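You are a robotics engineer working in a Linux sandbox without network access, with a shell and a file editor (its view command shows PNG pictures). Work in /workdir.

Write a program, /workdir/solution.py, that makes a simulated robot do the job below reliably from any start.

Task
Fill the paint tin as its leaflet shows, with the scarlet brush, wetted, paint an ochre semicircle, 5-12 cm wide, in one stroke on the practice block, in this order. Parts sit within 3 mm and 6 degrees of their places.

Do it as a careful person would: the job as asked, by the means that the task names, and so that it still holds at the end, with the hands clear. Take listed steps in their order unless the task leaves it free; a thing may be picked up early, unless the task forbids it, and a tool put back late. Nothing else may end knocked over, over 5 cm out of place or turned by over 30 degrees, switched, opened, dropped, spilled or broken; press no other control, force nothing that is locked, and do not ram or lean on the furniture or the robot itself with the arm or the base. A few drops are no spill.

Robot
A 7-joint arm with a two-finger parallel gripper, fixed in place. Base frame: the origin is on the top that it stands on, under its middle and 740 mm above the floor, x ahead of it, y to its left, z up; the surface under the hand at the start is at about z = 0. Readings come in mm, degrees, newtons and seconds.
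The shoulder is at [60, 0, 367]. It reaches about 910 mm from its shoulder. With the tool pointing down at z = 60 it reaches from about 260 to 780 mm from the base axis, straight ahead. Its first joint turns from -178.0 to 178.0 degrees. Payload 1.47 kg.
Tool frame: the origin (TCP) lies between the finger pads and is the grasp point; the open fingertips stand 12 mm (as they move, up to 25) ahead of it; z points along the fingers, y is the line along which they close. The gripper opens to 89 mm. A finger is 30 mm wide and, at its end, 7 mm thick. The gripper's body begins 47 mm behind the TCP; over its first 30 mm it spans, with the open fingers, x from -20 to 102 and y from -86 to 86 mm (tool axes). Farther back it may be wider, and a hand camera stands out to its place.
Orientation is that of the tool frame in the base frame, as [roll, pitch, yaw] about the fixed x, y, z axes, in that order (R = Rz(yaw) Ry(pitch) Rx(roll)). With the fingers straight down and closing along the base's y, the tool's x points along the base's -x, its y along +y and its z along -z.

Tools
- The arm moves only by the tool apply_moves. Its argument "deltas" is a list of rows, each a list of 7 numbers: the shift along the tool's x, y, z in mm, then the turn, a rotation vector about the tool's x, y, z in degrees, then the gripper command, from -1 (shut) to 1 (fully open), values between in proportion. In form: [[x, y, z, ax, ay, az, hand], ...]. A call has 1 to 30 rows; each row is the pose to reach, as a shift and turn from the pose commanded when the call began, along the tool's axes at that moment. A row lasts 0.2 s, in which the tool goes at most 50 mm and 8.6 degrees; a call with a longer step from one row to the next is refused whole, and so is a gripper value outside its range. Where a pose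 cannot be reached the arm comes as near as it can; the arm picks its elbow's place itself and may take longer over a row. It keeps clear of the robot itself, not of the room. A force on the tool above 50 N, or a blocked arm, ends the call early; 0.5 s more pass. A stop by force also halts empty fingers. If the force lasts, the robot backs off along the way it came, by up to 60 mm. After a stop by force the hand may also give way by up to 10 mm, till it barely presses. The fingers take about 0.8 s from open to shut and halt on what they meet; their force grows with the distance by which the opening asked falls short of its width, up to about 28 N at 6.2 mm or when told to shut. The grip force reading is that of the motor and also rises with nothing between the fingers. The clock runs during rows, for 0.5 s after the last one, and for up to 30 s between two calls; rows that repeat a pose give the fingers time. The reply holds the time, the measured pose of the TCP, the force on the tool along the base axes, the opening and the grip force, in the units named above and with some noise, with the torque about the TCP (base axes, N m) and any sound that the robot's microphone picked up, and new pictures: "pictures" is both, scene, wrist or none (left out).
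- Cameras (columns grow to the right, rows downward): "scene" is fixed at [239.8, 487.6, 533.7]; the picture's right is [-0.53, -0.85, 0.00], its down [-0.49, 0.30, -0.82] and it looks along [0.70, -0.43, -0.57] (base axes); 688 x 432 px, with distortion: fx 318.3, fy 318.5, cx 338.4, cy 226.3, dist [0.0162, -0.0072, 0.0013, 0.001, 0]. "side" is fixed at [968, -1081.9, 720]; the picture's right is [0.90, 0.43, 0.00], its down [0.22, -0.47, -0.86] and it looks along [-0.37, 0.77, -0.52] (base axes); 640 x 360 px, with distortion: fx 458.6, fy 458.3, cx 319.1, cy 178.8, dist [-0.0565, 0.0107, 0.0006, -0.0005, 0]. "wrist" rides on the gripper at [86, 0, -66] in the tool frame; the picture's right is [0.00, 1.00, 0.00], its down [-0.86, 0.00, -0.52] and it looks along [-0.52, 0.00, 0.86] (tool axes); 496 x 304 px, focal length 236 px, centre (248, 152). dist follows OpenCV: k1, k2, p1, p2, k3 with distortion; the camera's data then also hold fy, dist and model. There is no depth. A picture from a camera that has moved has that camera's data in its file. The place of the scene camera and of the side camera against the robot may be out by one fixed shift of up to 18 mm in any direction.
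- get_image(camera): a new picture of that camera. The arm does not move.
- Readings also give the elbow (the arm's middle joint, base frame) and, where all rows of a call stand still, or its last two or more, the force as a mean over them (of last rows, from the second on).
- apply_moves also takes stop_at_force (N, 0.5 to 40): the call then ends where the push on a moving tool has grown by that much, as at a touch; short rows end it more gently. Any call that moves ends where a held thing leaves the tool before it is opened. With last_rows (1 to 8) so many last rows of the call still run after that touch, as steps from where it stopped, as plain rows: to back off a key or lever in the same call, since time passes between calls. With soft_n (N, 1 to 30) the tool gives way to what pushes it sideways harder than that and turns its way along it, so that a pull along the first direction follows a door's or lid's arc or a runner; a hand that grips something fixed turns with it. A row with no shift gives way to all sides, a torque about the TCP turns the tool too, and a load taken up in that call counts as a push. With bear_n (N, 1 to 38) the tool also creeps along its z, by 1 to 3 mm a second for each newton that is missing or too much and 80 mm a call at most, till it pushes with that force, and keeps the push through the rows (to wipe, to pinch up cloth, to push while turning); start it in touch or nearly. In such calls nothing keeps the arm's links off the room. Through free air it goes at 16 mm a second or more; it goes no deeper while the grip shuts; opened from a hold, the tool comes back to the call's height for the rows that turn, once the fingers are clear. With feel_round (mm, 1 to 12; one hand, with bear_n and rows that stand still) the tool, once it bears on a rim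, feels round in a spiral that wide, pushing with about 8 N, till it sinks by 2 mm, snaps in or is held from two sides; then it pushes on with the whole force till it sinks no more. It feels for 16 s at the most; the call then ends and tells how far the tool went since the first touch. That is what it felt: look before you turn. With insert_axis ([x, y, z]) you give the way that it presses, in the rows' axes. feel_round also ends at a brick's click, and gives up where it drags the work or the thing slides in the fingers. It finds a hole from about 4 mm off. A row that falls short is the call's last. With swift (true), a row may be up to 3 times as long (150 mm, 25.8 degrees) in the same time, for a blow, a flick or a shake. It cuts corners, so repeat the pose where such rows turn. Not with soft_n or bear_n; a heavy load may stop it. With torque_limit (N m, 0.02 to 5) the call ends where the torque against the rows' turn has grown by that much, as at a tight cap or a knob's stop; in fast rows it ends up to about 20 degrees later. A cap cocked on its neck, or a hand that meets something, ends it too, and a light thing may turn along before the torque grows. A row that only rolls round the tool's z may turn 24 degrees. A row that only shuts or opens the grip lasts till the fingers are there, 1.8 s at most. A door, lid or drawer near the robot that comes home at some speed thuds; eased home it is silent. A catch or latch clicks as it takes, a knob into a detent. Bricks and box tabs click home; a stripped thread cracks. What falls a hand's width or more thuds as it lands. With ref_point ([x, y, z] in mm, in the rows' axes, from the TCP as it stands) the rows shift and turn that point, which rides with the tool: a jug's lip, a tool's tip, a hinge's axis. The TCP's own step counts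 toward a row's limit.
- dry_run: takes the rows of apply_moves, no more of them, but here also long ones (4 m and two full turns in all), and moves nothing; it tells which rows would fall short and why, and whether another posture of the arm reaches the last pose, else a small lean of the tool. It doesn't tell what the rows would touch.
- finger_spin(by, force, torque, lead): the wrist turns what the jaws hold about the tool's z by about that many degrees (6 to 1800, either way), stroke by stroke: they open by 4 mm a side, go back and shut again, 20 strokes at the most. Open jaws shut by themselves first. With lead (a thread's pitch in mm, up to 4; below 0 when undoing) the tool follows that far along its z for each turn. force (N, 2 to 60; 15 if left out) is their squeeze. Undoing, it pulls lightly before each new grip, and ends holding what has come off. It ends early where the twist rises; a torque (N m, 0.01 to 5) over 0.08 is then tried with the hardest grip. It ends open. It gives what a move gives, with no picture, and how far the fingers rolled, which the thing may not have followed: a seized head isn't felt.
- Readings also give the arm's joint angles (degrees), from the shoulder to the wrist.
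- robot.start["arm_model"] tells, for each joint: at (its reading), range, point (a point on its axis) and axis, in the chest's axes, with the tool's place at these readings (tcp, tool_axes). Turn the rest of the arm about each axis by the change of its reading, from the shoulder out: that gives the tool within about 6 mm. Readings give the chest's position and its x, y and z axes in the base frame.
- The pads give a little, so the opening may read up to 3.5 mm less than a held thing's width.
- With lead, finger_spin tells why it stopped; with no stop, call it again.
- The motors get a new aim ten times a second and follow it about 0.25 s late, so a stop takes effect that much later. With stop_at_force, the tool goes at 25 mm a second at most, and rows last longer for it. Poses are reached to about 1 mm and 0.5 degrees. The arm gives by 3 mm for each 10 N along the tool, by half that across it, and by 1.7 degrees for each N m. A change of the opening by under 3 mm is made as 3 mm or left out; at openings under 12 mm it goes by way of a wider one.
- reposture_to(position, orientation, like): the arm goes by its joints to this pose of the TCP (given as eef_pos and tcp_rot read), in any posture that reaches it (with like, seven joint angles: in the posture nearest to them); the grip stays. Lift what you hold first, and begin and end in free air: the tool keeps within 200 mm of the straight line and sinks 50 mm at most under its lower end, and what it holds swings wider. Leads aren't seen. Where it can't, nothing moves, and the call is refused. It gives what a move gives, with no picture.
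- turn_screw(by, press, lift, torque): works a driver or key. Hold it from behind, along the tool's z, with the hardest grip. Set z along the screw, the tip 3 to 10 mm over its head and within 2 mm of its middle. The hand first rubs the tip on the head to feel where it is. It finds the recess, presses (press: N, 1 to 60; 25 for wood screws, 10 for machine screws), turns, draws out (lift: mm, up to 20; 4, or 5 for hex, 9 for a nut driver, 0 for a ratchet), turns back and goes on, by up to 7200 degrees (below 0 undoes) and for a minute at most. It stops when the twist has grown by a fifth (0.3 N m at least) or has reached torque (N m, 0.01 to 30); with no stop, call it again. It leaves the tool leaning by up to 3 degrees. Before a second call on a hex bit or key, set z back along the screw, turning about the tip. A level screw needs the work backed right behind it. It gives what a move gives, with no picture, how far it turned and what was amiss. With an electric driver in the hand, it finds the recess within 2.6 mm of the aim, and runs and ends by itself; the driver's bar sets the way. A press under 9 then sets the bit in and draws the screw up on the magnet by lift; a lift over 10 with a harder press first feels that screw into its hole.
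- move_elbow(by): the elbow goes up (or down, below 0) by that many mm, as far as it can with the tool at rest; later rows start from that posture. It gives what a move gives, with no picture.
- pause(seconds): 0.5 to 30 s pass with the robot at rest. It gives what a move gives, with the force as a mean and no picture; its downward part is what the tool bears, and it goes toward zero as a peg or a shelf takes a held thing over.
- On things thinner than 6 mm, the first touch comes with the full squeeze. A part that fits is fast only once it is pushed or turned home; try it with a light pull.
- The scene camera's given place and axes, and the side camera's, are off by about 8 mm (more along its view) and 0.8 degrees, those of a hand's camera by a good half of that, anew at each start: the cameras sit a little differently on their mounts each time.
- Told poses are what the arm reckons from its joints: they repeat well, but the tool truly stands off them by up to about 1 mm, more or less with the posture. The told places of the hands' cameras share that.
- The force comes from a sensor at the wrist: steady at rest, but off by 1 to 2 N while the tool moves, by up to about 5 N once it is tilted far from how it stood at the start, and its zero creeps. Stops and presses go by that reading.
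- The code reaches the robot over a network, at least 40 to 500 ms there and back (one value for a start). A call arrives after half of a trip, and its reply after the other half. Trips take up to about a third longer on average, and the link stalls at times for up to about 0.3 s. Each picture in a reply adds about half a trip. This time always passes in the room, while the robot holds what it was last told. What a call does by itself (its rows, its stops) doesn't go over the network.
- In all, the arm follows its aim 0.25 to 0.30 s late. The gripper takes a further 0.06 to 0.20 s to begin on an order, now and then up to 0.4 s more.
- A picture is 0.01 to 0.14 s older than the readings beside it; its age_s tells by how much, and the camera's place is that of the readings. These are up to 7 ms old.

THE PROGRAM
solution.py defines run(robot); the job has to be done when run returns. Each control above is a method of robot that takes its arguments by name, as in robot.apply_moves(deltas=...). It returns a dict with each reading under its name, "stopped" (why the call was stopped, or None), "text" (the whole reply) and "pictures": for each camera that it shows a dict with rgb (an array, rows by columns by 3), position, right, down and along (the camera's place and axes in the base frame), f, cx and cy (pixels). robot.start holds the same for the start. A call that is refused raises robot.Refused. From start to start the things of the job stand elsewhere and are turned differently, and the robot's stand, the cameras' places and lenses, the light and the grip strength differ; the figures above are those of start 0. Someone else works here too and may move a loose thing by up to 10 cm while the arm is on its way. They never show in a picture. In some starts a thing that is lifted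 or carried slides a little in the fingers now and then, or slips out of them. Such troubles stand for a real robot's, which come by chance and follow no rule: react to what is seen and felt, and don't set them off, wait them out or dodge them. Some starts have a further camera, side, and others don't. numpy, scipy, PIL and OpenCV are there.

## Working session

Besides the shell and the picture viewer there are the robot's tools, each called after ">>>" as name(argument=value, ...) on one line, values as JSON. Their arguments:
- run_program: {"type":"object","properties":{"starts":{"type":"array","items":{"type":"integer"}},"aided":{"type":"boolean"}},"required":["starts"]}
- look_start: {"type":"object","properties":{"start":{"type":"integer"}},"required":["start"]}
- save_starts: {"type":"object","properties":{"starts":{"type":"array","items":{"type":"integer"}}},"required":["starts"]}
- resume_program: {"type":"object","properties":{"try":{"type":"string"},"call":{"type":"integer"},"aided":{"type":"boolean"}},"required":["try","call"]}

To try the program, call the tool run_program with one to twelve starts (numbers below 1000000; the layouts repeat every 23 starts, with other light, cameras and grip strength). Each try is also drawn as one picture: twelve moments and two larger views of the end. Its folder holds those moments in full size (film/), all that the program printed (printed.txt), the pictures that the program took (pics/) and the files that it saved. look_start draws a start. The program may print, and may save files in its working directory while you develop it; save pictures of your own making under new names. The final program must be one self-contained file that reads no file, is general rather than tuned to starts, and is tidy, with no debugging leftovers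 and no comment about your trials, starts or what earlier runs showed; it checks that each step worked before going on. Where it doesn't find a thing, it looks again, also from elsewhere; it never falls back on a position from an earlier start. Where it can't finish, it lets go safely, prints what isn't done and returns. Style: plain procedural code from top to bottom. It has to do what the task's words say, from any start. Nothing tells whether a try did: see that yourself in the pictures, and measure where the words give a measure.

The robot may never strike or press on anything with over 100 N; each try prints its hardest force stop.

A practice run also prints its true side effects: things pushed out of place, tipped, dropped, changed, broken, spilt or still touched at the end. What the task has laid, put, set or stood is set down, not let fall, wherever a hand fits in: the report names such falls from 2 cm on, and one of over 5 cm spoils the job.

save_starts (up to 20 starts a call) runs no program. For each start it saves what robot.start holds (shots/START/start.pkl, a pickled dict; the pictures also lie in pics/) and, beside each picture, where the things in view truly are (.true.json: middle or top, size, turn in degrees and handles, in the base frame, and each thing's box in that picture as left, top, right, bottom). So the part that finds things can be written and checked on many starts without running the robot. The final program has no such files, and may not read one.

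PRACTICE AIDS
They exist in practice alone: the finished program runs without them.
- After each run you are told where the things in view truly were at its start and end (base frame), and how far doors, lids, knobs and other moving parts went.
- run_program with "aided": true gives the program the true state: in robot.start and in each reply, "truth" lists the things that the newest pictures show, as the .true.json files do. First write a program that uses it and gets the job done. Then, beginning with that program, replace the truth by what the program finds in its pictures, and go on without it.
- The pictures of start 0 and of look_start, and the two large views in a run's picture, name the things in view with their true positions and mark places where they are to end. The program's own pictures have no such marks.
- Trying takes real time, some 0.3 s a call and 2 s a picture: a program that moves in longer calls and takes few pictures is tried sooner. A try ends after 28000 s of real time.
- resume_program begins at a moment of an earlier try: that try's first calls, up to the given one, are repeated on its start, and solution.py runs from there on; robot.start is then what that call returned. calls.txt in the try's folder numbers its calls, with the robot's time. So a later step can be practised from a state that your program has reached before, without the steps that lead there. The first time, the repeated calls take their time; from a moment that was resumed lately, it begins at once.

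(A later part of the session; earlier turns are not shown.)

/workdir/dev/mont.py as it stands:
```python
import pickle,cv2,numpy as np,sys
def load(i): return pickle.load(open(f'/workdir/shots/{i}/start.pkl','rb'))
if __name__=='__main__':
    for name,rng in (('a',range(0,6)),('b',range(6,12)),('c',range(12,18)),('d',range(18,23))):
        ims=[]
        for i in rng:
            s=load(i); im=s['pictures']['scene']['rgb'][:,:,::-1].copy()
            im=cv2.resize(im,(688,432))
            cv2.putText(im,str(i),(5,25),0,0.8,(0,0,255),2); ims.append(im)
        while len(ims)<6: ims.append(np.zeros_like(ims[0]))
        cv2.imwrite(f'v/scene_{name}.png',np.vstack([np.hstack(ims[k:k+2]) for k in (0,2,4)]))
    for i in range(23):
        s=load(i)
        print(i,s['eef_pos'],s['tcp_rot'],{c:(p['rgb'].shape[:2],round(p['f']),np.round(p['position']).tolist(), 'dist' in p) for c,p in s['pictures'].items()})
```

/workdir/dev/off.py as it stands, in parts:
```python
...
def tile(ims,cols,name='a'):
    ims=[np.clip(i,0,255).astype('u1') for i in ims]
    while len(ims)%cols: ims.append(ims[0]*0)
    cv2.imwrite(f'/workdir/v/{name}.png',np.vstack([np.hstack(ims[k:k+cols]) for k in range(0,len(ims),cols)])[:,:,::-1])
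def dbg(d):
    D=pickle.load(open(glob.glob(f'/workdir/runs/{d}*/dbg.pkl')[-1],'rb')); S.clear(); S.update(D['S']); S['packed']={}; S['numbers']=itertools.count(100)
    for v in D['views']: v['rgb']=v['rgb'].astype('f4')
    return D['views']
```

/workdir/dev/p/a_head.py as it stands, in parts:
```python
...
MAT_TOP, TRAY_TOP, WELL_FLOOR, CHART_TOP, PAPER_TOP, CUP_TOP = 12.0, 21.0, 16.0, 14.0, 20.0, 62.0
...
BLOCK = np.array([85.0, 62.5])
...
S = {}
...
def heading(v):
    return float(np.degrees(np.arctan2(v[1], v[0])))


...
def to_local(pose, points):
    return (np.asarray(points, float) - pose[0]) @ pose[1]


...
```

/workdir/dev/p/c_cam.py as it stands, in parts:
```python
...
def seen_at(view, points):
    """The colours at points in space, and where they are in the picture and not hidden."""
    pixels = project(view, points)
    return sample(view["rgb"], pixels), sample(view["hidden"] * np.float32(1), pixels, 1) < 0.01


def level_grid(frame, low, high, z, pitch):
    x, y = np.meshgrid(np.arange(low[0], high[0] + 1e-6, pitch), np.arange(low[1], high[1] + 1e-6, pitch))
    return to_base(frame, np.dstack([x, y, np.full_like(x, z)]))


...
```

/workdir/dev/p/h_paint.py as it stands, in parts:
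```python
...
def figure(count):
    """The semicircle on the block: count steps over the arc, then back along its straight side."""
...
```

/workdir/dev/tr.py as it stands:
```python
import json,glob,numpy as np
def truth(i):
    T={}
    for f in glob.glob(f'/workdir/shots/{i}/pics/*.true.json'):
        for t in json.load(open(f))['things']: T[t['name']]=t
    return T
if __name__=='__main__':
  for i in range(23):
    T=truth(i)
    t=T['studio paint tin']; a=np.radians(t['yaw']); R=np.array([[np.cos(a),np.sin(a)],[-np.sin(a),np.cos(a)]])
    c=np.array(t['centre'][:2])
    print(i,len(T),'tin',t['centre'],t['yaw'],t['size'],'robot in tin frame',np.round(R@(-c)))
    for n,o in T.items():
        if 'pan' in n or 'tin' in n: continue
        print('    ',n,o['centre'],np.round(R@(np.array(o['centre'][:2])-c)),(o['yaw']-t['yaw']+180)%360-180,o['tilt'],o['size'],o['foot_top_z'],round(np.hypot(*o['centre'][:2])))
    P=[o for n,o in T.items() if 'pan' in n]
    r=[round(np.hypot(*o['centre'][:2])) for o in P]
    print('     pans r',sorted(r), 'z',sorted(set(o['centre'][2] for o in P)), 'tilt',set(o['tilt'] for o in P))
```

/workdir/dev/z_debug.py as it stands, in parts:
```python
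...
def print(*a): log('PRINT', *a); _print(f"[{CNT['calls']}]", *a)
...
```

```bash
cd /workdir && cat dev/p/g_fill.py
```

```text
# ---------------------------------------------------------------- taking and setting down

def lowest(R, gap, load=None):
    """How far below the TCP the hand and its load reach."""
    balls = hand_balls(gap) if load is None else np.r_[hand_balls(gap), load]
    return -float((balls[:, :3] @ R[2] - balls[:, 3]).min())


def plan_reach(p, R, gap, ignore=(), load=None, top=HOVER):
    """How to come down to a pose with the fingers at an opening, or None where the arm cannot."""
    ignore = (*ignore, "clutter")
    q = posture_for(p, R, gap, ignore)
    if q is not None:
        rise = max(top + lowest(R, gap, load) - p[2], 12)
        for way in (UP - R[2, 1] * R[:, 1], -R[:, 2]):
            lift = way * rise / way[2]
            hover = follow_poses(q, [(p + lift * t, R) for t in (0.1, 0.25, 0.5, 0.75, 1)], gap, ignore)
            if hover is not None and posture_room(hover, gap, (), load) > 2:
                return {"tool": (p, R), "gap": gap, "lift": lift, "hover": hover, "load": load}
    return None


def hover_over(reach):
    """Go to the top of a reach with empty fingers, and take a picture there."""
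    set_opening(reach["gap"])
    travel(reach["hover"])
    return look()


def take(reach, width):
    """Come down on a thing, shut the fingers on it and lift it."""
    p, R = reach["tool"]
    move_to(p + reach["lift"], R)
    S["way out"] = p + reach["lift"]
    if move_to(p, R, 5, stop_at_force=5):
        raise Trouble("the fingers met something on the way down")
    set_opening(0)
    if abs(opening() - width) > 2:
        set_opening(reach["gap"])
        raise Trouble("the fingers did not shut on the thing")
    S["load"], S["width"] = reach["load"], opening()
    withdraw(12)
    check_hold()


def check_hold():
    if opening() < S["width"] - 3:
        raise Trouble("the thing slipped out of the fingers")


def withdraw(step=20):
    if S["way out"] is not None:
        move_to(S["way out"], None, step)
        S["way out"] = None


def touch_down(p, R, force, beyond=4.0):
    """Lower what is held towards a pose until it touches: how far above the pose that was."""
    move_to(np.array([p[0], p[1], tool_pose()[0][2]]), R)
    move_to(p - beyond * UP, R, 1.5, stop_at_force=force)
    check_hold()
    return tool_pose()[0][2] - p[2]


def let_go(gap):
    set_opening(gap)
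    S["load"] = S["held"] = None
    withdraw()


def carry_to(reach):
    if reach is None:
        raise Trouble("the place cannot be reached")
    travel(reach["hover"])
    S["way out"] = reach["tool"][0] + reach["lift"]
    check_hold()


def free_places(clearance):
    """Level places on the mat or in front of it, with room round them and in easy reach, nearest first."""
    here, places = tool_pose()[0], []
    for place in to_base(S["mat"], grid_points(np.arange(-360, 361, 20), np.arange(-280, 141, 20), (0,))):
        above = np.array([[*place[:2], 18, clearance], [*place[:2], 140, 115]])
        if (320 < np.linalg.norm((place - S["shoulder"])[:2]) < 600
                and room_around(above, ("table", "mat", "clutter")) > 0
                and on_mat(place, clearance) == on_mat(place, -clearance)):
            places.append(place + UP * MAT_TOP * on_mat(place))
    return sorted(places, key=lambda place: np.linalg.norm(place - here) + np.linalg.norm(place - S["tin"][0]))


def set_aside(tilt, clearance=50):
    """Lay what is held on a free place, with the tool at a tilt: the place."""
    load, gap, yaw = S["load"], opening() + 12, heading(tool_pose()[1][:, 1]) + 90
    middle = load[:, :3].mean(axis=0)
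    for place in free_places(clearance)[:25]:
        reaches = []
        for R in (hand_down(yaw + more, tilt) for more in range(0, 360, 45)):
            p = place - R @ middle * [1, 1, 0] - UP * (load[:, :3] @ R[2] - load[:, 3]).min()
            reaches.append(plan_reach(p, R, gap, (), load))
        if any(reaches):
            reach = min(filter(None, reaches), key=lambda option: effort(option["hover"]))
            carry_to(reach)
            touch_down(*reach["tool"], 3, 8)
            let_go(gap)
            return place
    raise Trouble("no free place")


def recover():
    """After a step that failed: back off, and set down or let go of what is in the fingers."""
    try:
        command("pause", seconds=0.5)
        if S["load"] is not None and opening() < S["width"] - 3:
            S["load"] = S["held"] = None
        withdraw()
        if S["held"] == "pan":
            examine(set_aside(S["laying tilt"]))
        elif S["held"] == "tube":
            lay_tube_aside()
        elif S["held"] == "brush":
            return_brush()
        else:
            set_opening(50)
    except Trouble as trouble:
        print(f"While backing off: {trouble}")


def keep_trying(step, tries, *arguments):
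    """Repeat a step until it reports that it is done."""
    for _ in range(tries):
        try:
            if S["held"] is None and step(*arguments):
                return True
            if S["held"] is not None:
                recover()
        except Trouble as trouble:
            print(f"Trying again: {trouble}")
            recover()
    return False


# ---------------------------------------------------------------- filling the tin

def pan_width(side):
    return 2 * PAN[int(side % 180 == 0)]


def grip_on_pan(pose, grip):
    """The tool's pose on a pan.

    A grip is (side, tilt, skew, aside, depth). Side 0 or 180 takes the pan by its ends and 90 or 270
    by its long sides. With a skew the pads meet these faces at an angle, and set the pan straight as
    they shut. Aside and depth place the fingertips from the pan's middle, along the tool's x and z.
    """
    side, tilt, skew, aside, depth = grip
    R = pose[1] @ hand_down(side, tilt) @ about_x(skew)
    return pose[0] + R @ [aside, 0, depth - tip_ahead(pan_width(side))], R


def plan_grip(pan, grip):
    tool, width = grip_on_pan(pan["pose"], grip), pan_width(grip[0])
    corners = to_local(tool, to_base(pan["pose"], grid_points((-1, 1), (-1, 1), (-1, 1)) * PAN))
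    for spare in (14, 7):
        reach = plan_reach(*tool, width + spare, (pan["box"],), np.c_[corners, np.zeros(8)])
        if reach is not None:
            return {**reach, "grip": grip, "cost": 0.1 * effort(reach["hover"]) + 3 * (spare < 10)}
    return None


def seating_grip(i, side):
    """The grip by the top of the ends in which a pan goes into its well, clear of its neighbours."""
    shift = 3 * ((i % 6 > 0 and i - 1 in S["seated"]) - (i % 6 < 5 and i + 1 in S["seated"]))
    return side, 0, 0, shift * (1 if side == 0 else -1), 5 - PAN[2]


def plan_seating(i, side, load=None):
    return plan_reach(*grip_on_pan(well_pose(i), seating_grip(i, side)), 36, (), load)


def direct_plan(i, pan):
    """A grip in which a flat pan can go straight to its well, or None."""
    if pan["colour"] == i and tilt_of(pan["pose"]) < 1:
        for side in ((180, 0) if i % 6 < 3 else (0, 180)):
            plans = [plan_grip(pan, (taken_from, *seating_grip(i, side)[1:])) for taken_from in (0, 180)]
            if any(plans) and plan_seating(i, side):
                return {**min(filter(None, plans), key=lambda plan: plan["cost"]), "laying tilt": 0, "side": side}
    return None


def deepest_grip(pan, *grip):
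    """How deep the fingers can go round a pan before they meet something."""
    width, ignore = pan_width(grip[0]), (pan["box"], "clutter")
    for depth in np.arange(6, -10, -0.75):
        p, R = grip_on_pan(pan["pose"], (*grip, depth))
        if all(hand_room(p, R, gap, ignore) > 0.3 for gap in (width + 7, width)):
            return depth
    return -20


def ways_to_lay(side, tilt, upside_down):
    """The tool's tilts for laying down a pan held in a grip, each with a cost.

    A pan that is let go at a roll of up to 40 degrees falls flat. One that cannot be turned so far
    at once is put on its long side, to be taken again.
    """
    rolls = {} if upside_down else {0: 0, 15: 1.2, 30: 2.4, 40: 5}
    if side % 180 == 0:
        rolls.update({80: 31, 90: 30, 100: 31})
    ways = [(wrap(tilt - sign * roll), cost) for roll, cost in rolls.items() for sign in (1, -1)]
    return [(laying, cost + 0.02 * abs(laying)) for laying, cost in ways if -45 <= laying <= 50]


def turning_grips(pan, side, tilt, skew):
    """The grips at one attitude that hold enough of a pan: (cost, grip, tilt for laying it down), best first."""
    down = -(pan["pose"][1] @ hand_down(side, tilt) @ about_x(skew))[2, 2]
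    ways = ways_to_lay(side, tilt, tilt_of(pan["pose"]) > 135)
    if down < 0.4 or not ways:
        return []
    across, lost = pan_width(side + 90) / 2, pan_width(side) / 2 * np.sin(np.radians(abs(skew)))
    face = grid_points(np.arange(0.5 - across, across), (0,), np.arange(-5, 6)) @ hand_down(0, tilt)
    grips = []
    for aside in range(-16, 17, 4):
        free = deepest_grip(pan, side, tilt, skew, aside)
        for laying, cost in ways:
            up = hand_down(0, laying)[2]
            depth = min(free, (aside * up[0] - 15 * abs(up[0]) - (face @ up).min() - 1) / -up[2])
            area = np.sum(within(face[:, 0], face[:, 2], (aside, depth - lost - 8), (15, 8)))
            if area >= 15:
                grips.append((cost + 500 / area + 6 * (1 - down), (side, tilt, skew, aside, depth), laying))
    return sorted(grips)


def turning_plan(pan):
    """A grip in which a pan that cannot go straight to its well can be laid down better, or None."""
    plans = []
    for skews in ((0,), (12, -12), (24, -24)):
        for side, tilt, skew in itertools.product(range(0, 360, 90), range(-180, 180, 10), skews):
            for cost, grip, laying in turning_grips(pan, side, tilt, skew)[:9:3]:
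                plan = plan_grip(pan, grip)
                if plan is not None:
                    plans.append({**plan, "cost": plan["cost"] + cost + 0.5 * abs(skew), "laying tilt": laying})
                    break
        if any(plan["cost"] < 30 + 25 * (tilt_of(pan["pose"]) > 135) for plan in plans):
            break
    return min(plans, key=lambda plan: plan["cost"], default=None)


def take_pan(pan, plan):
    """Look at a pan once more and take it; False if it lies so differently that a new plan is due."""
    check_pan(pan, hover_over(plan))
    p, R = grip_on_pan(pan["pose"], plan["grip"])
    if np.linalg.norm(p - plan["tool"][0]) > 3.5 or np.linalg.norm(rotation_vector(R.T @ plan["tool"][1])) > 6:
        return False
    forget_pan(pan)
    S["laying tilt"] = plan["laying tilt"]
    try:
        take({**plan, "tool": (p, R)}, pan_width(plan["grip"][0]))
    except Trouble:
        S["load"] = None
        set_opening(plan["gap"])
        withdraw()
        examine(pan["pose"][0])
        raise
    S["held"] = "pan"
    return True


def lower_into_tin(pose_for, plan_for, play):
    """Carry what is held over its place in the tin and lower it until it is down at the right height."""
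    for _ in range(2):
        carry_to(plan_for())
        if check_tin(look()):
            break
    else:
        raise Trouble("the tin could not be measured")
    p, R = pose_for()
    for offset in ((0, 0, 0), (2, 0, 0), (-2, 0, 0), (0, 2, 0), (0, -2, 0)):
        if touch_down(p + R @ offset * [1, 1, 0], R, 3.5) < play:
            return
        move_by(4 * UP)
    raise Trouble("it did not go into its place")


def sits_in_well(i, view):
    centre, R = well_pose(i)
    pose = flat_pan([view], centre, 3.2, [centre[2] - PAN[2]])[1]
    return colour_of([view], (centre, R)) == i and (i == WHITE or np.linalg.norm(pose[0] - centre) < 2.2)


def fill_well(i):
    """One step towards having a pan in its well: True once it is there."""
    if pan_for(i) is None:
        search_for_pans(lambda: pan_for(i) is not None)
    pan = pan_for(i)
    plan = direct_plan(i, pan) or turning_plan(pan)
    if plan is None:
        forget_pan(pan)
        examine(pan["pose"][0])
        raise Trouble("no way to grip the pan")
    if not take_pan(pan, plan):
        return False
    if "side" not in plan:
        examine(set_aside(plan["laying tilt"]))
        return False
    lower_into_tin(lambda: grip_on_pan(well_pose(i), seating_grip(i, plan["side"])),
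                   lambda: plan_seating(i, plan["side"], S["load"]), 2.2)
    let_go(36)
    view = look()
    if not (check_tin(view) and sits_in_well(i, view)):
        pan = examine(well_pose(i)[0])
        if pan is None or tilt_of(pan["pose"]) > 1 or np.linalg.norm(pan["pose"][0] - well_pose(i)[0]) > 2.5:
            raise Trouble("the pan does not sit in its well")
        forget_pan(pan)
    S["seated"].add(i)
    set_tin(S["tin"])
    return True


def measure_tube(view, guess, level):
    """The tube's pose and the height of its middle, from the dark bands at its ends; None if they don't show."""
    bands = []
    for side in (-1, 1):
        patch = level_grid(guess, (side * BAND - 12, -9), (side * BAND + 12, 9), level + TUBE_RADIUS, 0.25)[:, ::side]
        rgb, visible = seen_at(view, patch)
        shade = cv2.blur(rgb.mean(axis=2), (7, 25))
        inner, band, outer = shade[:, :-24], shade[:, 12:-12], shade[:, 24:]
        dip = np.minimum((inner + outer) / 2 - band, 3 * (outer - band)) * visible[:, 12:-12]
        if dip.max() < 18:
            return None
        weight = np.maximum(dip - 0.75 * dip.max(), 0)[..., None]
        bands.append((patch[:, 12:-12] * weight).sum(axis=(0, 1)) / weight.sum())
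    eye, run = view["pose"][0], bands[1] - bands[0]
    middle = eye + (np.mean(bands, axis=0) - eye) * 2 * BAND / np.linalg.norm(run)
    return flat_pose(*middle[:2], heading(run)), middle[2] - TUBE_RADIUS


def note_tube(pose, level):
    set_thing("tube", pose)
    S["tube level"] = level


def grip_on_tube(pose, level, side, roll=0):
    floor = TRAY_TOP if on_tin(pose[0]) else max(levels_near(pose[0], 12))
    R = pose[1] @ about_x(roll) @ hand_down(side)
    return pose[0] * [1, 1, 0] + UP * max(level - 2, floor + 1.2) - R[:, 2] * tip_ahead(9), R


def plan_tube_grip(pose, level):
    for roll, gap in itertools.product((0, 20, -20), (30, 18)):
        plans = []
        for side in (0, 180):
            tool = grip_on_tube(pose, level, side, roll)
            axis = to_local(tool, to_base(pose, grid_points(np.linspace(-46, 46, 7), (0,), (level,))))
            reach = plan_reach(*tool, gap, ("tube",), np.c_[axis, [TUBE_RADIUS] * 7])
            plans += [] if reach is None else [{**reach, "side": side, "roll": roll}]
        if plans:
            return min(plans, key=lambda plan: effort(plan["hover"]))
    raise Trouble("no way to grip the tube")


def groove_pose():
    return to_base(S["tin"], [*GROOVE, 0]) * [1, 1, 0], S["tin"][1]


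def lay_tube_aside():
    place = set_aside(0, 70)
    note_tube(flat_pose(*place[:2], heading(tool_pose()[1][:, 0])), place[2] + TUBE_RADIUS)


def stow_tube():
    """One try at laying the tube in the groove: True once it lies there."""
    plan = plan_tube_grip(S["tube"], S["tube level"])
    seen = measure_tube(hover_over(plan), S["tube"], S["tube level"])
    if seen is None:
        view = find_again("tube", 170)
        note_tube(*(measure_tube(view, S["tube"], TUBE_LEVEL - 4) or (S["tube"], TUBE_LEVEL - 4)))
        return False
    note_tube(*seen)
    p, R = grip_on_tube(*seen, plan["side"], plan["roll"])
    if np.linalg.norm(p - plan["tool"][0]) > 4:
        return False
    drop_box("tube")
    take({**plan, "tool": (p, R)}, 2 * TUBE_RADIUS)
    S["held"] = "tube"

    def over_groove():
        return grip_on_tube(groove_pose(), GROOVE_LEVEL, side)

    side = 180 * (tool_pose()[1][:, 0] @ S["tin"][1][:, 0] < 0)
    if plan_reach(*over_groove(), 15, (), S["load"]) is None:
        side = 180 - side
    lower_into_tin(over_groove, lambda: plan_reach(*over_groove(), 15, (), S["load"]), 0.8)
    let_go(15)
    note_tube(groove_pose(), GROOVE_LEVEL)
    set_opening(40)
    return tube_in_groove(look())


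def tube_in_groove(view):
    check_tin(view)
    seen = measure_tube(view, groove_pose(), GROOVE_LEVEL)
    if seen is None:
        raise Trouble("the tube does not show in the groove")
    note_tube(*seen)
    return np.all(np.abs(to_local(groove_pose(), seen[0][0])[:2]) < (1.7, 2.2)) and seen[1] < GROOVE_LEVEL + 2.5
```

```bash
cd /workdir && cat dev/p/d_survey.py dev/p/f_find.py; cat dev/off.py dev/ed.py
```

```text
# ---------------------------------------------------------------- the bench

def bench_grid(z, pitch):
    return level_grid(S["tin"], BENCH_LOW, BENCH_HIGH, z, pitch)


def clear_sight(view, points):
    """Where a picture shows the points, steeply enough from above."""
    line = points - view["pose"][0]
    steep = np.linalg.norm(line[..., :2], axis=-1) < -1.15 * line[..., 2]
    return seen_at(view, points)[1] & steep & ~stand_hides(view["pose"][0], points, 2)


def survey(height, slant=None):
    """Pictures from above that together show the bench within the arm's reach."""
    cells = bench_grid(10, 10)
    wanted = (np.linalg.norm(cells - S["shoulder"] * [1, 1, 0], axis=2) < 900) & ~stand_hides(cells + 900 * UP, cells, 15)
    views = []
    for _ in range(16):
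        density = cv2.GaussianBlur(wanted.astype(np.float32), (0, 0), 6, borderType=cv2.BORDER_CONSTANT) * wanted
        if density.max() < 0.05:
            break
        target = cells.reshape(-1, 3)[density.argmax()]
        wanted &= np.linalg.norm(cells - target, axis=2) > 40
        try:
            views.append(look_at(target, height, slant))
        except Trouble:
            continue
        wanted &= cv2.erode(clear_sight(views[-1], cells).astype(np.uint8), np.ones((5, 5), np.uint8)) == 0
    return views


def draw_block(x, y):
    return painted(x, [(within(x, y, (0, 0), BLOCK + 14), MAT_GREY), (within(x, y, (0, 0), BLOCK), 235)])


def draw_cup(x, y):
    off = np.abs(np.hypot(x, y) - CUP_RADIUS + 1.7)
    return painted(x, [(off < 7, (90, 98, 95)), (off < 1.7, (165, 178, 170))])


def draw_tube(x, y):
    return painted(x, [(within(x, y, (0, 0), (58, 5)) | within(x, y, (0, 0), (28, 11)), (90, 98, 95)),
                       (within(x, y, (0, 0), (50.5, 4)), (200, 195, 190)),
                       (within(np.abs(x), y, (BAND + 1, 0), (1.9, 4.5)), (55, 52, 52))])


def draw_brush(x, y):
    """The brush about its middle, with the tip towards -x."""
    body = np.abs(y) < np.interp(x, [-100, -90, -83, -54, -25, 0, 100], [0.3, 3.3, 2.5, 3.6, 5.1, 5, 2.2], 0, 0)
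    return painted(x, [(within(x, y, (0, 0), (107, 7)), (95, 100, 97)), (body, (85, 65, 58)),
                       (body & (x > -83), (185, 183, 178)), (body & (x > -54), (160, 38, 48))])


# For each thing: its drawing, the drawing's radius and height, after what turn it looks the same, the
# least score that counts as found, and the half size of the box that holds it.
THINGS = {"block": (draw_block, 128, PAPER_TOP, 180, 0.8, (*BLOCK, PAPER_TOP / 2)),
          "cup": (draw_cup, 40, CUP_TOP, 1, 0.35, (CUP_RADIUS, CUP_RADIUS, CUP_TOP / 2)),
          "tube": (draw_tube, 60, TUBE_LEVEL, 180, 0.45, (51, 5, 14.5)),
          "brush": (draw_brush, 108, BRUSH_LEVEL, 360, 0.55, (101, 5.5, 16.5))}


def set_thing(name, pose):
    S[name] = pose
    half = THINGS[name][5]
    add_box(name, (pose[0] * [1, 1, 0] + UP * half[2], pose[1]), half, 3 if name == "cup" else 0.5)


def note_rests(name):
    places, half = RESTS[name]
    for x in places:
        add_box(f"rest {x}", (to_base(S[name], [x, 0, half[2]]), S[name][1]), half, 0.5)


def refine_thing(name, views, pose, z=None, stages=((8, 1.0, 1.0), (1.5, 0.5, 0.4))):
    draw, radius, level, period = THINGS[name][:4]
    for reach, pitch, step in stages:
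        yaws = step * np.arange(-2, 3) if period > 1 else [0]
        score, pose = best_matches(views, draw, radius, z or level, pose, reach, pitch, yaws)[0]
    return score, pose


def locate_thing(name, views, frame, reach):
    """A thing's pose within reach of a frame's origin, or None."""
    draw, radius, level, period, needed = THINGS[name][:5]
    found = best_matches(views, draw, radius, level, frame, reach, 2.5, np.arange(0, period, 4), 2,
                         lambda points: taken(points, name))
    found = [refine_thing(name, views, pose, stages=[(5, 1.0, 1.0)]) for _, pose in found]
    score, pose = max(found, key=lambda match: match[0])
    return pose if score > needed else None


def find_again(name, distance):
    """Look for a thing where it was, and failing that all over the bench: the picture from close by."""
    for _ in range(2):
        view = look_at(S[name][0] + UP * THINGS[name][2], distance)
        pose = locate_thing(name, [view], S[name], 20)
        if pose is not None:
            set_thing(name, pose)
            return view
        pose = locate_thing(name, survey(300), (S["tin"][0] * [1, 1, 0], S["tin"][1]), 450)
        if pose is not None:
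            set_thing(name, pose)
    raise Trouble(f"the {name} was not found")


def on_tin(points, margin=0.0):
    x, y, _ = np.moveaxis(to_local(S["tin"], points), -1, 0)
    return within(x, y, (0, 63), (82 + margin, 126 + margin))


def white_balance(views):
    """How the camera shows white, from the chart in the lid, as factors near 1."""
    paper = to_base(S["tin"], grid_points(SWATCHES[WHITE, 0] + np.arange(-4, 5, 2),
                                          SWATCHES[WHITE, 1] + np.arange(-10, 11, 2), (CHART_TOP,)))
    whites = [np.median(rgb, axis=0) for view in views for rgb, visible in [seen_at(view, paper)] if visible.all()]
    white = min(whites, key=max, default=np.ones(3))
    return (white / white.mean()).astype(np.float32)


def warmth(rgb):
    rgb = rgb / S["white"]
    return (rgb[..., 0] - rgb[..., 2]) / (rgb.sum(axis=-1) + 30)


def find_mat(views):
    """Measure the mat that the tin lies on, and the leaflet that leans behind it."""
    points = bench_grid(MAT_TOP, 1.5)
    rgb, known = from_above(views, points)
    grey = np.median(warmth(rgb[known & on_tin(points, 25) & ~on_tin(points, 8)]))
    plain = known & (warmth(rgb) < grey + 0.05) & (rgb[..., 0] < 215) | on_tin(points)
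    plain = cv2.morphologyEx(plain.astype(np.uint8), cv2.MORPH_CLOSE, np.ones((3, 3), np.uint8))
    plain = cv2.morphologyEx(plain, cv2.MORPH_OPEN, np.ones((31, 31), np.uint8))
    labels = cv2.connectedComponents(plain)[1]
    spots = to_local(S["tin"], points[labels == np.median(labels[on_tin(points)])])[:, :2]
    centre, _, yaw = cv2.minAreaRect(spots.astype(np.float32))
    yaw = wrap(yaw, 90)
    spots = (spots - centre) @ about_z(yaw)[:2, :2]
    S["mat"] = to_base(S["tin"], [*centre, 0]) * [1, 1, 0], S["tin"][1] @ about_z(yaw)
    S["mat half"] = half = np.abs(spots).max(axis=0) + 0.7
    box_between("mat", S["mat"], [*-half, 0], [*half, MAT_TOP], 0.5)

    points = level_grid(S["mat"], (-half[0], half[1] + 12), (half[0], half[1] + 100), 0, 1.5)
    rgb, known = from_above(views, points)
    wood = np.median(warmth(rgb[:6][known[:6]]))
    paper = (known & (warmth(rgb) < 0.55 * wood)).astype(np.uint8)
    paper = cv2.morphologyEx(cv2.medianBlur(paper, 3), cv2.MORPH_OPEN, np.ones((3, 41), np.uint8))
    rows = np.nonzero(paper.sum(axis=1) > 120)[0]
    if len(rows):
        foot = to_local(S["mat"], points[rows[0]])
        run = foot[paper[rows[0]:rows[0] + 12].any(axis=0), 0]
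        leaflet_box(S["mat"], min(run.min(), run.max() - 430) - 8, max(run.max(), run.min() + 430) + 8, foot[0, 1] - 1)


def leaflet_box(frame, left, right, foot):
    box_between("leaflet", (to_base(frame, [0, foot, 0]), frame[1] @ about_x(-LEAFLET_LEAN)),
                [left, 0, 0], [right, 120, 330], 2)


def room_obstacles():
    """Keep off the leaflet, the wall and its shelf behind the lid, and above the things not yet located."""
    leaflet_box(S["tin"], -280, 280, 255)
    box_between("wall", S["tin"], [-2000, 490, 0], [2000, 600, 2000], 10)
    box_between("shelf", S["tin"], [-2000, 165, 670], [2000, 600, 900], 5)
    keep_above(CUP_TOP + 5)


def keep_above(height):
    box_between("clutter", S["tin"], [-700, -400, 0], [700, 400, height])


def on_mat(point, margin=0.0):
    return bool(np.all(np.abs(to_local(S["mat"], point)[:2]) < S["mat half"] + margin))


def taken(points, but=None):
    """Where the tin and the other things that are known stand."""
    covered = on_tin(points, 4)
    for name, extra in (("block", 3), ("cup", 8), ("tube", 7), ("brush", 9), ("leaflet", 7)):
        if name in S["boxes"] and name != but:
            centre, axes, half, _ = S["boxes"][name]
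            covered |= np.all(np.abs(to_local((centre, axes), points)) < half + [3, extra, 60], axis=-1)
    return covered


def peaks_of(strength, points, least):
    strength = cv2.GaussianBlur(strength, (0, 0), 4.5)
    peaks = (strength == cv2.dilate(strength, np.ones((25, 25), np.uint8))) & (strength > least)
    return list(points[peaks][np.argsort(-strength[peaks])])


def loose_spots(views):
    """Places where something of a pan's size stands out from the bench, the clearest first."""
    points = bench_grid(14, 1.5)
    free = ~taken(points)
    total, weights = np.zeros(free.shape), np.full(free.shape, 1e-6)
    for view in views:
        clear = clear_sight(view, points) & free
        if clear.any():
            rgb = filled(seen_at(view, points)[0], clear)
            change = contrasts(rgb - cv2.medianBlur(rgb.astype(np.uint8), 37))
            change[..., 0] *= np.where(change[..., 0] > 0, 1.0, 0.4)
            weight = clear * np.exp(-(np.linalg.norm((points - view["pose"][0])[..., :2], axis=2) / 130) ** 2)
            total += weight * np.minimum(np.linalg.norm(change, axis=2), 70)
            weights += weight
    return peaks_of(total / weights, points, 17)


def new_spots(before, view):
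    """Places where something has come to lie since an earlier picture from the same posture."""
    points = bench_grid(18, 1.5)
    clear = clear_sight(view, points) & clear_sight(before, points)
    for i in S["seated"]:
        clear &= ~within(*np.moveaxis(to_local(S["tin"], points)[..., :2], -1, 0), WELLS[i], PAN + 7)
    change = np.linalg.norm(contrasts(seen_at(view, points)[0] - seen_at(before, points)[0]), axis=2)
    standing = np.reshape(loose_spots([view]), (-1, 3))
    return [spot for spot in peaks_of(np.minimum(change, 70) * clear, points, 14)
            if taken(spot) or np.any(np.linalg.norm(standing - spot, axis=1) < 18)]


# ---------------------------------------------------------------- finding pans

def colour_number(rgb):
    """Which of the leaflet's colours a paint has."""
    red, green, blue = rgb = rgb / S["white"]
    chroma, hue = np.ptp(rgb), heading([red - (green + blue) / 2, 0.866 * (green - blue)])
    if chroma < 22 or (chroma < 45 and rgb.min() > 150):
        return WHITE if rgb.max() > 145 else BLACK
    if chroma < 75 and rgb.max() < 190 and -10 < hue < 40:
        return UMBER
    return int(np.abs(wrap(HUES - hue)).argmin())


def colour_of(views, pose):
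    rgb = paint_colour(views, pose)
    return None if rgb is None else colour_number(rgb)


def levels_near(place, reach):
    """The heights of the surfaces within reach of a place."""
    levels = set()
    for point in place + grid_points((-reach, 0, reach), (-reach, 0, reach), (0,)) @ S["mat"][1].T:
        if on_tin(point):
            levels |= {CHART_TOP} if to_local(S["tin"], point)[1] > 62 else {WELL_FLOOR, TRAY_TOP}
        elif np.all(np.abs(to_local(S["block"], point)[:2]) < BLOCK):
            levels.add(PAPER_TOP)
        else:
            levels.add(MAT_TOP if on_mat(point) else 0.0)
    return sorted(levels)


def well_pose(i):
    return to_base(S["tin"], [*WELLS[i], WELL_FLOOR + PAN[2]]), S["tin"][1]


def near_known_pan(place, distance):
    known = [pan["pose"][0] for pan in S["pans"]] + [well_pose(i)[0] for i in S["seated"]]
    return any(np.linalg.norm((centre - place)[:2]) < distance for centre in known)


def note_pan(pose, colour):
    pan = {"pose": pose, "colour": colour, "box": f"pan {next(S['numbers'])}"}
    S["pans"].append(pan)
    add_box(pan["box"], pose, PAN, 1.0)
    return pan


def forget_pan(pan):
    S["pans"] = [other for other in S["pans"] if other is not pan]
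    drop_box(pan["box"])


def lettering_shades(view, pose):
    """How much darker the middle of a pan's long side is than its ends, in the upper and in the lower band."""
    side = np.sign((view["pose"][0] - pose[0]) @ pose[1][:, 0]) * PAN[0]
    shades = [[seen_at(view, to_base(pose, grid_points((side,), run, z + np.arange(-1, 1.1, 0.5))))[0].min(axis=1).mean()
               for run in (np.arange(-6, 6.1, 0.5), (-12, -11.5, -11, 11, 11.5, 12))]
              for z in (LETTERING, -LETTERING)]
    return [1 - middle / ends for middle, ends in shades]


def is_upright(pose):
    """Tell the white pan from one that lies upside down, by where the lettering on its side is."""
    across = pose[1][:, 0] * np.sign(pose[1][:, 0] @ (pose[0] - S["shoulder"]))
    upper, lower = lettering_shades(look_at(pose[0], 150, 1.5 * across - UP), pose)
    return lower < 0.5 * upper


def fit_any_way(views, place, levels):
    """The best of the flat and the leaning fits, as (score, pose); a pan is taken to be right side up."""
    score, pose, _ = max((any_pan(views, place, 11, levels) for _ in range(2)), key=lambda fit: fit[0])
    if tilt_of(pose) > 135:
        pose = pose[0], pose[1] @ about_y(180)
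    flat = flat_pan(views, pose[0], 3.2, levels)
    return flat[:2] if tilt_of(pose) < 9 or flat[0] > 0.95 * score else (score, pose)


def examine(place):
    """Look closely at a place and note the pan that lies there, if there is one."""
    levels, outward = levels_near(place, 26), heading(place - S["shoulder"])
    place = np.array([place[0], place[1], max(levels) + PAN[2]])
    slants = [about_z(outward + aside) @ [0.6, 0, -1] for aside in (0, 120, 240)]
    views = [look_at(place, 165, slants[0])]
    score, pose, _ = flat_pan(views, place, 11, levels)
    if score < 100 or len(levels) > 1:
        if score < 34 and any_pan(views, place, 11, levels)[0] < 34:
            return None
        views += [look_at(place, 165, slant) for slant in slants[1:]]
        score, pose = fit_any_way(views, place, levels)
    if score < 38 or near_known_pan(pose[0], 10):
        return None
    colour = colour_of(views, pose)
    if colour == WHITE and tilt_of(pose) < 1 and not is_upright(pose):
        pose, colour = (pose[0], pose[1] @ about_y(180)), None
    return note_pan(pose, colour)


def examine_spots(spots, enough):
    """Examine likely places in turn until enough() holds."""
    for spot in spots:
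        if enough():
            break
        if not near_known_pan(spot, 20):
            try:
                examine(spot)
            except Trouble as trouble:
                print(f"A place could not be examined: {trouble}")
    return enough()


def pan_for(i):
    """The loose pan of a colour, or else one whose colour is in doubt, or None."""
    colours = [pan["colour"] for pan in S["pans"]] + list(S["seated"])
    wanted = [pan for pan in S["pans"] if pan["colour"] == i]
    doubtful = [pan for pan in S["pans"] if pan["colour"] is None or colours.count(pan["colour"]) > 1]
    return (wanted[::-1] + sorted(doubtful, key=lambda pan: -tilt_of(pan["pose"])) + [None])[0]


def search_for_pans(enough):
    """Go over the bench again, from where the hand is outwards, until enough() holds."""
    here = tool_pose()[0]
    for before in sorted(S["survey"], key=lambda view: np.linalg.norm(on_level(view, view["centre"], 0) - here)):
        travel(before["posture"])
        if examine_spots(new_spots(before, look())[:5], enough):
            return
    if not examine_spots(loose_spots(survey(240, S["tin"][1] @ [0, 0.35, -1]))[:30], enough):
        raise Trouble("a pan was not found")


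def check_pan(pan, view):
    """Measure a pan again from just above it; a pan that is no longer there is forgotten."""
    centre, R = pan["pose"]
    foot = centre - UP * (np.abs(R[2]) @ PAN)
    if tilt_of(pan["pose"]) < 1:
        score, pose, _ = flat_pan([view], centre, 4.8, [foot[2]])
        pose = pose[0], pose[1] @ about_z(180 * (pose[1][:, 0] @ R[:, 0] < 0))
        same = colour_of([view], pose) in (pan["colour"], WHITE, None)
    else:
        score, seen, _ = search_pan([view], foot[None], R[None], np.array([1, 1, 0.3, 2, 2, 2]), [(1, 80, 0.6)] * 4)
        pose, same = pan["pose"], np.linalg.norm(seen[0] - centre) < 4
    if score < 34 or not same:
        forget_pan(pan)
        examine(centre)
        raise Trouble("the pan is no longer as it was")
    pan["pose"] = pose
    add_box(pan["box"], pose, PAN, 1.0)


import sys,glob,pickle,time
sys.path.insert(0,'/workdir/dev')
for f in sorted(glob.glob('/workdir/dev/p/[a-y]_*.py')): exec(compile(open(f).read(),f,'exec'))
from mont import load
from tr import truth
np.set_printoptions(suppress=True,precision=2,linewidth=170)
def offline(i):
    s=load(i); S.clear(); S.update(now=s, grip=1.0, load=None, boxes={}, packed={}, hands={}, mount=np.zeros(6), seated=set(), pans=[], chance=np.random.default_rng(0), edges=pan_edges())
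    learn_arm(s); stand_obstacles(); return s

import json
def data(i):
    f=sorted(glob.glob(f'/workdir/runs/*_start{i}/data.pkl'))[-1]; D=pickle.load(open(f,'rb')); offline(i); S['mount']=D['mount']; set_tin(D['tin'])
    for v in D['survey']+D['cup']+[v for n,vs in D['close'] for v in vs]: v['rgb']=v['rgb'].astype('f4')
    S['white']=white_balance(D['survey'])
    return D
def picview(d,n,gap=88.8):
    p=json.load(open(f'{d}/pics/{n}_wrist.json')); p['rgb']=cv2.imread(f'{d}/pics/{n}_wrist.png')[:,:,::-1]
    v=make_view(p); R=v['told'][1]@CAMERA_AXES.T
    return hand_view(p,(v['told'][0]-R@CAMERA_AT,R),gap)
def picnames(d): return sorted(f.split('/')[-1].split('_')[0] for f in glob.glob(d+'/pics/*_wrist.png'))
def tile(ims,cols,name='a'):
    ims=[np.clip(i,0,255).astype('u1') for i in ims]
    while len(ims)%cols: ims.append(ims[0]*0)
    cv2.imwrite(f'/workdir/v/{name}.png',np.vstack([np.hstack(ims[k:k+cols]) for k in range(0,len(ims),cols)])[:,:,::-1])
def dbg(d):
    D=pickle.load(open(glob.glob(f'/workdir/runs/{d}*/dbg.pkl')[-1],'rb')); S.clear(); S.update(D['S']); S['packed']={}; S['numbers']=itertools.count(100)
    for v in D['views']: v['rgb']=v['rgb'].astype('f4')
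    return D['views']
def edit(p,*pairs):
    p='/workdir/dev/'+(p if p.startswith('z_') else 'p/'+p); s=open(p).read()
    for a,b in pairs:
        if isinstance(a,tuple):
            i=s.index(a[0]); j=s.index(a[1],i+1); s=s[:i]+b+s[j:]
        else:
            assert a in s,(p,a); s=s.replace(a,b)
    open(p,'w').write(s)
```

```bash
cd /workdir && tail -n 32 runs/014_start9/log.txt; tail -n 32 runs/014_start12/log.txt; ls runs/014_start9; tail -n 30 runs/014_start9/calls.txt | cut -c1-250
```

```text
[61 t142] bearings [-0.3 -0.2 -1.   0.1 -0.2  0.1] [array([205., -10.]), array([150., 139.]), array([-199.,  150.]), array([276.5,  89. ])]
[64 t147] check_pan 1 v22 130.9 | yellow ochre w d[-0.1  0.8  0.5] tilt 0 yaw -49.0
[66 t151]   down err(tool) [0.1 0.6 0.2] rot [ 0.   0.1 -0.1] 
[68 t155] took 30.0 27.9
[72 t161] tin True [229.9 309.1  -0.1] -90.0 v23
[74 t168]   down err(tool) [ 0.3 -0.1 -4.3] rot [ 0.4 -0.3  0.1] stopped
[74 t168] touch 0.34 [0.7, -0.5, 0.3] 30.0
[77 t173] tin True [229.9 309.2  -0.1] -90.05 v24
[77 t173] sits 1 True [-0.4 -0.4  0. ] | yellow ochre w d[0.  0.2 0.6] tilt 0 yaw -90.0
[82 t182] found cup [150.  139.1  -0.3] -89.9 v26 | scarlet brush d[ -49.3 -124.    27. ] tilt 91 yaw 90.0
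[84 t186] found block [204.7  -9.8  -0.3] -89.9 v27 | practice block d[-0.4  0.7 16. ] tilt 0 yaw -90.0
[84 t186] painted 0.0 v27
[86 t191] found brush [274.1  89.3  -0.3] -89.9 v28 | scarlet brush d[ 0.5  0.1 27. ] tilt 91 yaw 90.0
[86 t191] brush grip (180, 10, 20.21) False 31 [   7.    6.    2.  166.   55.   12. -135.]
[89 t212] refine brush 0.77 [1.  0.5 0. ]
[91 t216]   down err(tool) [-0.7 -0.2 -0.2] rot [ 0.2  0.2 -0.3] 
[93 t220] took 9.6 28.6
[97 t228] stage dip 200 50 1 [ 25.  15.   0. 126.   4.  79.   4.] (180, 10, 20.21)
[99 t232]   down err(tool) [ 0.2  0.1 -0.3] rot [0.1 0.1 0.2] 
[103 t241] stage rub 240 40 0 [ 59.  18.  -0. 128.  -0.  65.  -0.] (180, 10, 20.21)
[105 t247]   down err(tool) [-3.8  0.3 -7.1] rot [-0.2 -0.   0.3] stopped
[105 t247] touch -0.97 [1.9, -0.4, 0.2] 9.6
[106 t253] rows False [0.7, -1.0, 2.5] [-0.4  0.2  0.6]
[109 t258] stage stroke 280 40 12 [ 53.  -6.   0. 164. -33.  53. -20.] (180, np.float64(3.5361847027615836), 20.21)
[111 t270] rows False [2.5, 0.6, 0.6] [-0.7  0.7 -0.3]
[116 t280]   down err(tool) [-1.6  0.5 -7.1] rot [ 0.4 -0.1  0.1] stopped
[116 t280] touch 5.72 [0.9, -0.6, 0.0] 9.6
[121 t290] found block [204.7  -9.8  -0.3] -89.9 v30 | practice block d[-0.4  0.7 16. ] tilt 0 yaw -90.0
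[121 t290] painted 1.0 v30
[121 t290] paint True
[123 t293] found brush [275.6  89.3  -0.3] -89.9 v31 | scarlet brush d[ 0.5  0.6 27. ] tilt 91 yaw 91.0
[123 t293] away True
[70 t143] tin True [ 509.4 -185.    -0.2] -44.95 v22
[72 t150]   down err(tool) [-0.1  0.3 -4.4] rot [0.1 0.  0.1] stopped
[72 t150] touch 0.41 [0.2, -0.1, 0.5] 30.1
[75 t153] tin True [ 509.1 -184.8    0. ] -45.05 v23
[75 t153] sits 1 True [ 0.2 -0.9  0. ] | yellow ochre w d[-0.3  0.1  0.5] tilt 0 yaw 135.0
[80 t163] found cup [149.9 140.2  -0.2] -44.9 v25 | scarlet brush d[  52.7 -123.4   27. ] tilt 91 yaw 135.0
[82 t166] found block [205.4  -9.8  -0.2] -44.9 v26 | practice block d[-0.7  1.  16. ] tilt 0 yaw -45.0
[82 t166] painted 0.0 v26
[84 t169] found brush [273.9  90.1  -0.2] -44.9 v27 | scarlet brush d[ 0.2 -0.4 27. ] tilt 91 yaw 135.0
[84 t169] brush grip (0, 25, 20.21) True 46 [-20.  69.  -5.  60. -12.  29.  33.]
[87 t180] refine brush 0.74 [-0.5 -0.5  0. ]
[89 t184]   down err(tool) [-0.2  0.3  0.2] rot [-0.1 -0.2 -0. ] 
[91 t187] took 9.6 26.7
[93 t193] stage steepen 320 -25 0 [-41.  22.   0. 129.  -0.  29.  -1.] (0, 25, 20.21)
[94 t196]   down err(tool) [ 0.4 -0.2 -0.2] rot [-0.3  0.2  0.1] 
[95 t199] rows False [0.2, -0.4, -0.2] [-0.9  1.  -0.7]
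[98 t205] stage dip 340 50 4 [-12.  47.  -3. 104.   9. -23.  -3.] (0, 2.0, 20.21)
[100 t210]   down err(tool) [-0.7 -0.3  0.5] rot [0.1 0.3 0.1] 
[103 t218] stage rub 340 40 2 [-14.  31.  -1. 142.   5. -38.  -0.] (0, 2.0, 20.21)
[105 t224]   down err(tool) [ 2.1 -0.3 -2.1] rot [-0.  -0.2 -0.1] stopped
[105 t224] touch -6.01 [0.3, -0.3, 0.4] 9.6
[106 t230] rows False [-0.2, -0.7, 1.0] [-0.9 -0.1  0. ]
[109 t236] stage stroke 320 33 31 [-20.  51.  -9. 102.  16. -17.  -1.] (0, np.float64(11.92416465407891), 20.21)
[111 t247] rows False [0.5, -0.1, -0.1] [ 0.   0.3 -0.5]
[116 t258]   down err(tool) [ 0.7 -0.9 -0.8] rot [0.  0.1 0.2] 
[116 t258] touch -0.45 [0.3, 0.0, -0.1] 9.6
[224 t457] find_again TROUBLE the block was not found
[224 t457] painted_share TROUBLE the block was not found
[224 t457] PRINT Trying again: the block was not found
[226 t464] paint False
[229 t470] found brush [277.4  89.1  -0.2] -44.9 v61 | scarlet brush d[ 0.5  0.8 27. ] tilt 91 yaw 135.0
[229 t470] away True
calls.txt
dbg.pkl
film
film.png
log.txt
pics
printed.txt
solution.py
95 223.9 s reposture_to
96 226.3 s reposture_to
97 227.6 s reposture_to
98 228.9 s apply_moves
99 232.3 s apply_moves
100 234.7 s pause
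101 237.0 s apply_moves
102 239.3 s reposture_to
103 240.8 s reposture_to
104 242.3 s apply_moves
105 246.7 s apply_moves
106 252.6 s apply_moves
107 254.3 s apply_moves
108 256.3 s reposture_to
109 257.9 s reposture_to
110 259.4 s apply_moves
111 269.7 s apply_moves
112 271.0 s apply_moves
113 272.6 s reposture_to
114 274.4 s reposture_to
115 275.7 s apply_moves
116 280.1 s apply_moves
117 282.0 s apply_moves
118 283.6 s apply_moves
119 286.1 s reposture_to
120 288.5 s reposture_to
121 289.6 s apply_moves
122 292.2 s reposture_to
123 293.4 s apply_moves
124 296.4 s apply_moves
```

```bash
cd /workdir && cat > dev/t20.py <<'E'
exec(open('/workdir/dev/off.py').read())
ims=[]
for d,n in (('014_start9',30),('014_start12',28)):
    V=dbg(d); v=V[n]
    g=level_grid(S['block'],-BLOCK-5,BLOCK+5,PAPER_TOP,0.25)
    im=seen_at(v,g)[0].copy()
    for p in figure(16):
        x,y,_=to_local(S['block'],p); cv2.circle(im,(int((x+BLOCK[0]+5)*4),int((y+BLOCK[1]+5)*4)),2,(0,0,255),-1)
    x,y,_=to_local(S['block'],figure(16)[0]); cv2.circle(im,(int((x+BLOCK[0]+5)*4),int((y+BLOCK[1]+5)*4)),5,(255,0,0),-1)
    ims.append(im); print(heading(S['block'][1][:,0]), im.shape)
tile(ims,2)
E
python3 dev/t20.py; sed -n 1,400p dev/p/c_cam.py | grep -n "^def " 
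```

```text
-89.89045281788131 (541, 721, 3)
-44.9188305444416 (541, 721, 3)
3:def make_view(picture):
16:def mounted(told, mount):
20:def hand_view(picture, tool, gap):
37:def look():
42:def project(view, points, pose=None):
47:def sight_line(view, pixel):
52:def on_level(view, pixel, z):
57:def sample(image, pixels, outside=0):
66:def seen_at(view, points):
72:def level_grid(frame, low, high, z, pitch):
77:def look_posture(target, distance, slant=None, aside=0.0):
97:def stand_hides(eye, points, margin=8.0):
107:def look_at(target, distance, slant=None, aside=0.0):
116:def contrasts(rgb):
121:def from_above(views, points):
132:def filled(rgb, known):
138:def best_matches(views, draw, radius, z, frame, reach, pitch, yaws, count=1, skip=None):
173:def painted(x, layers):
181:def within(x, y, centre, half):
185:def find_edges(view, points, normals, reach, strength=12.0):
198:def rectangle_outline(half, z, count=22):
210:def draw_tin(x, y):
219:def match_tin(view, frame, reach, pitch, yaws, count=1):
224:def tin_marks(view, tin, reach):
241:def mark_errors(view, marks, pose, camera=None):
246:def fit_flat(view, pose, find_marks, reaches, height_play):
263:def tin_in_view(view, guess, reach=40, yaws=range(-12, 13, 4)):
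271:def set_tin(pose):
278:def guess_tin(views):
290:def find_tin():
311:def calibrate(tin):
329:def fit_mount(views, tin):
348:def find_tin_again():
357:def check_tin(view):
```

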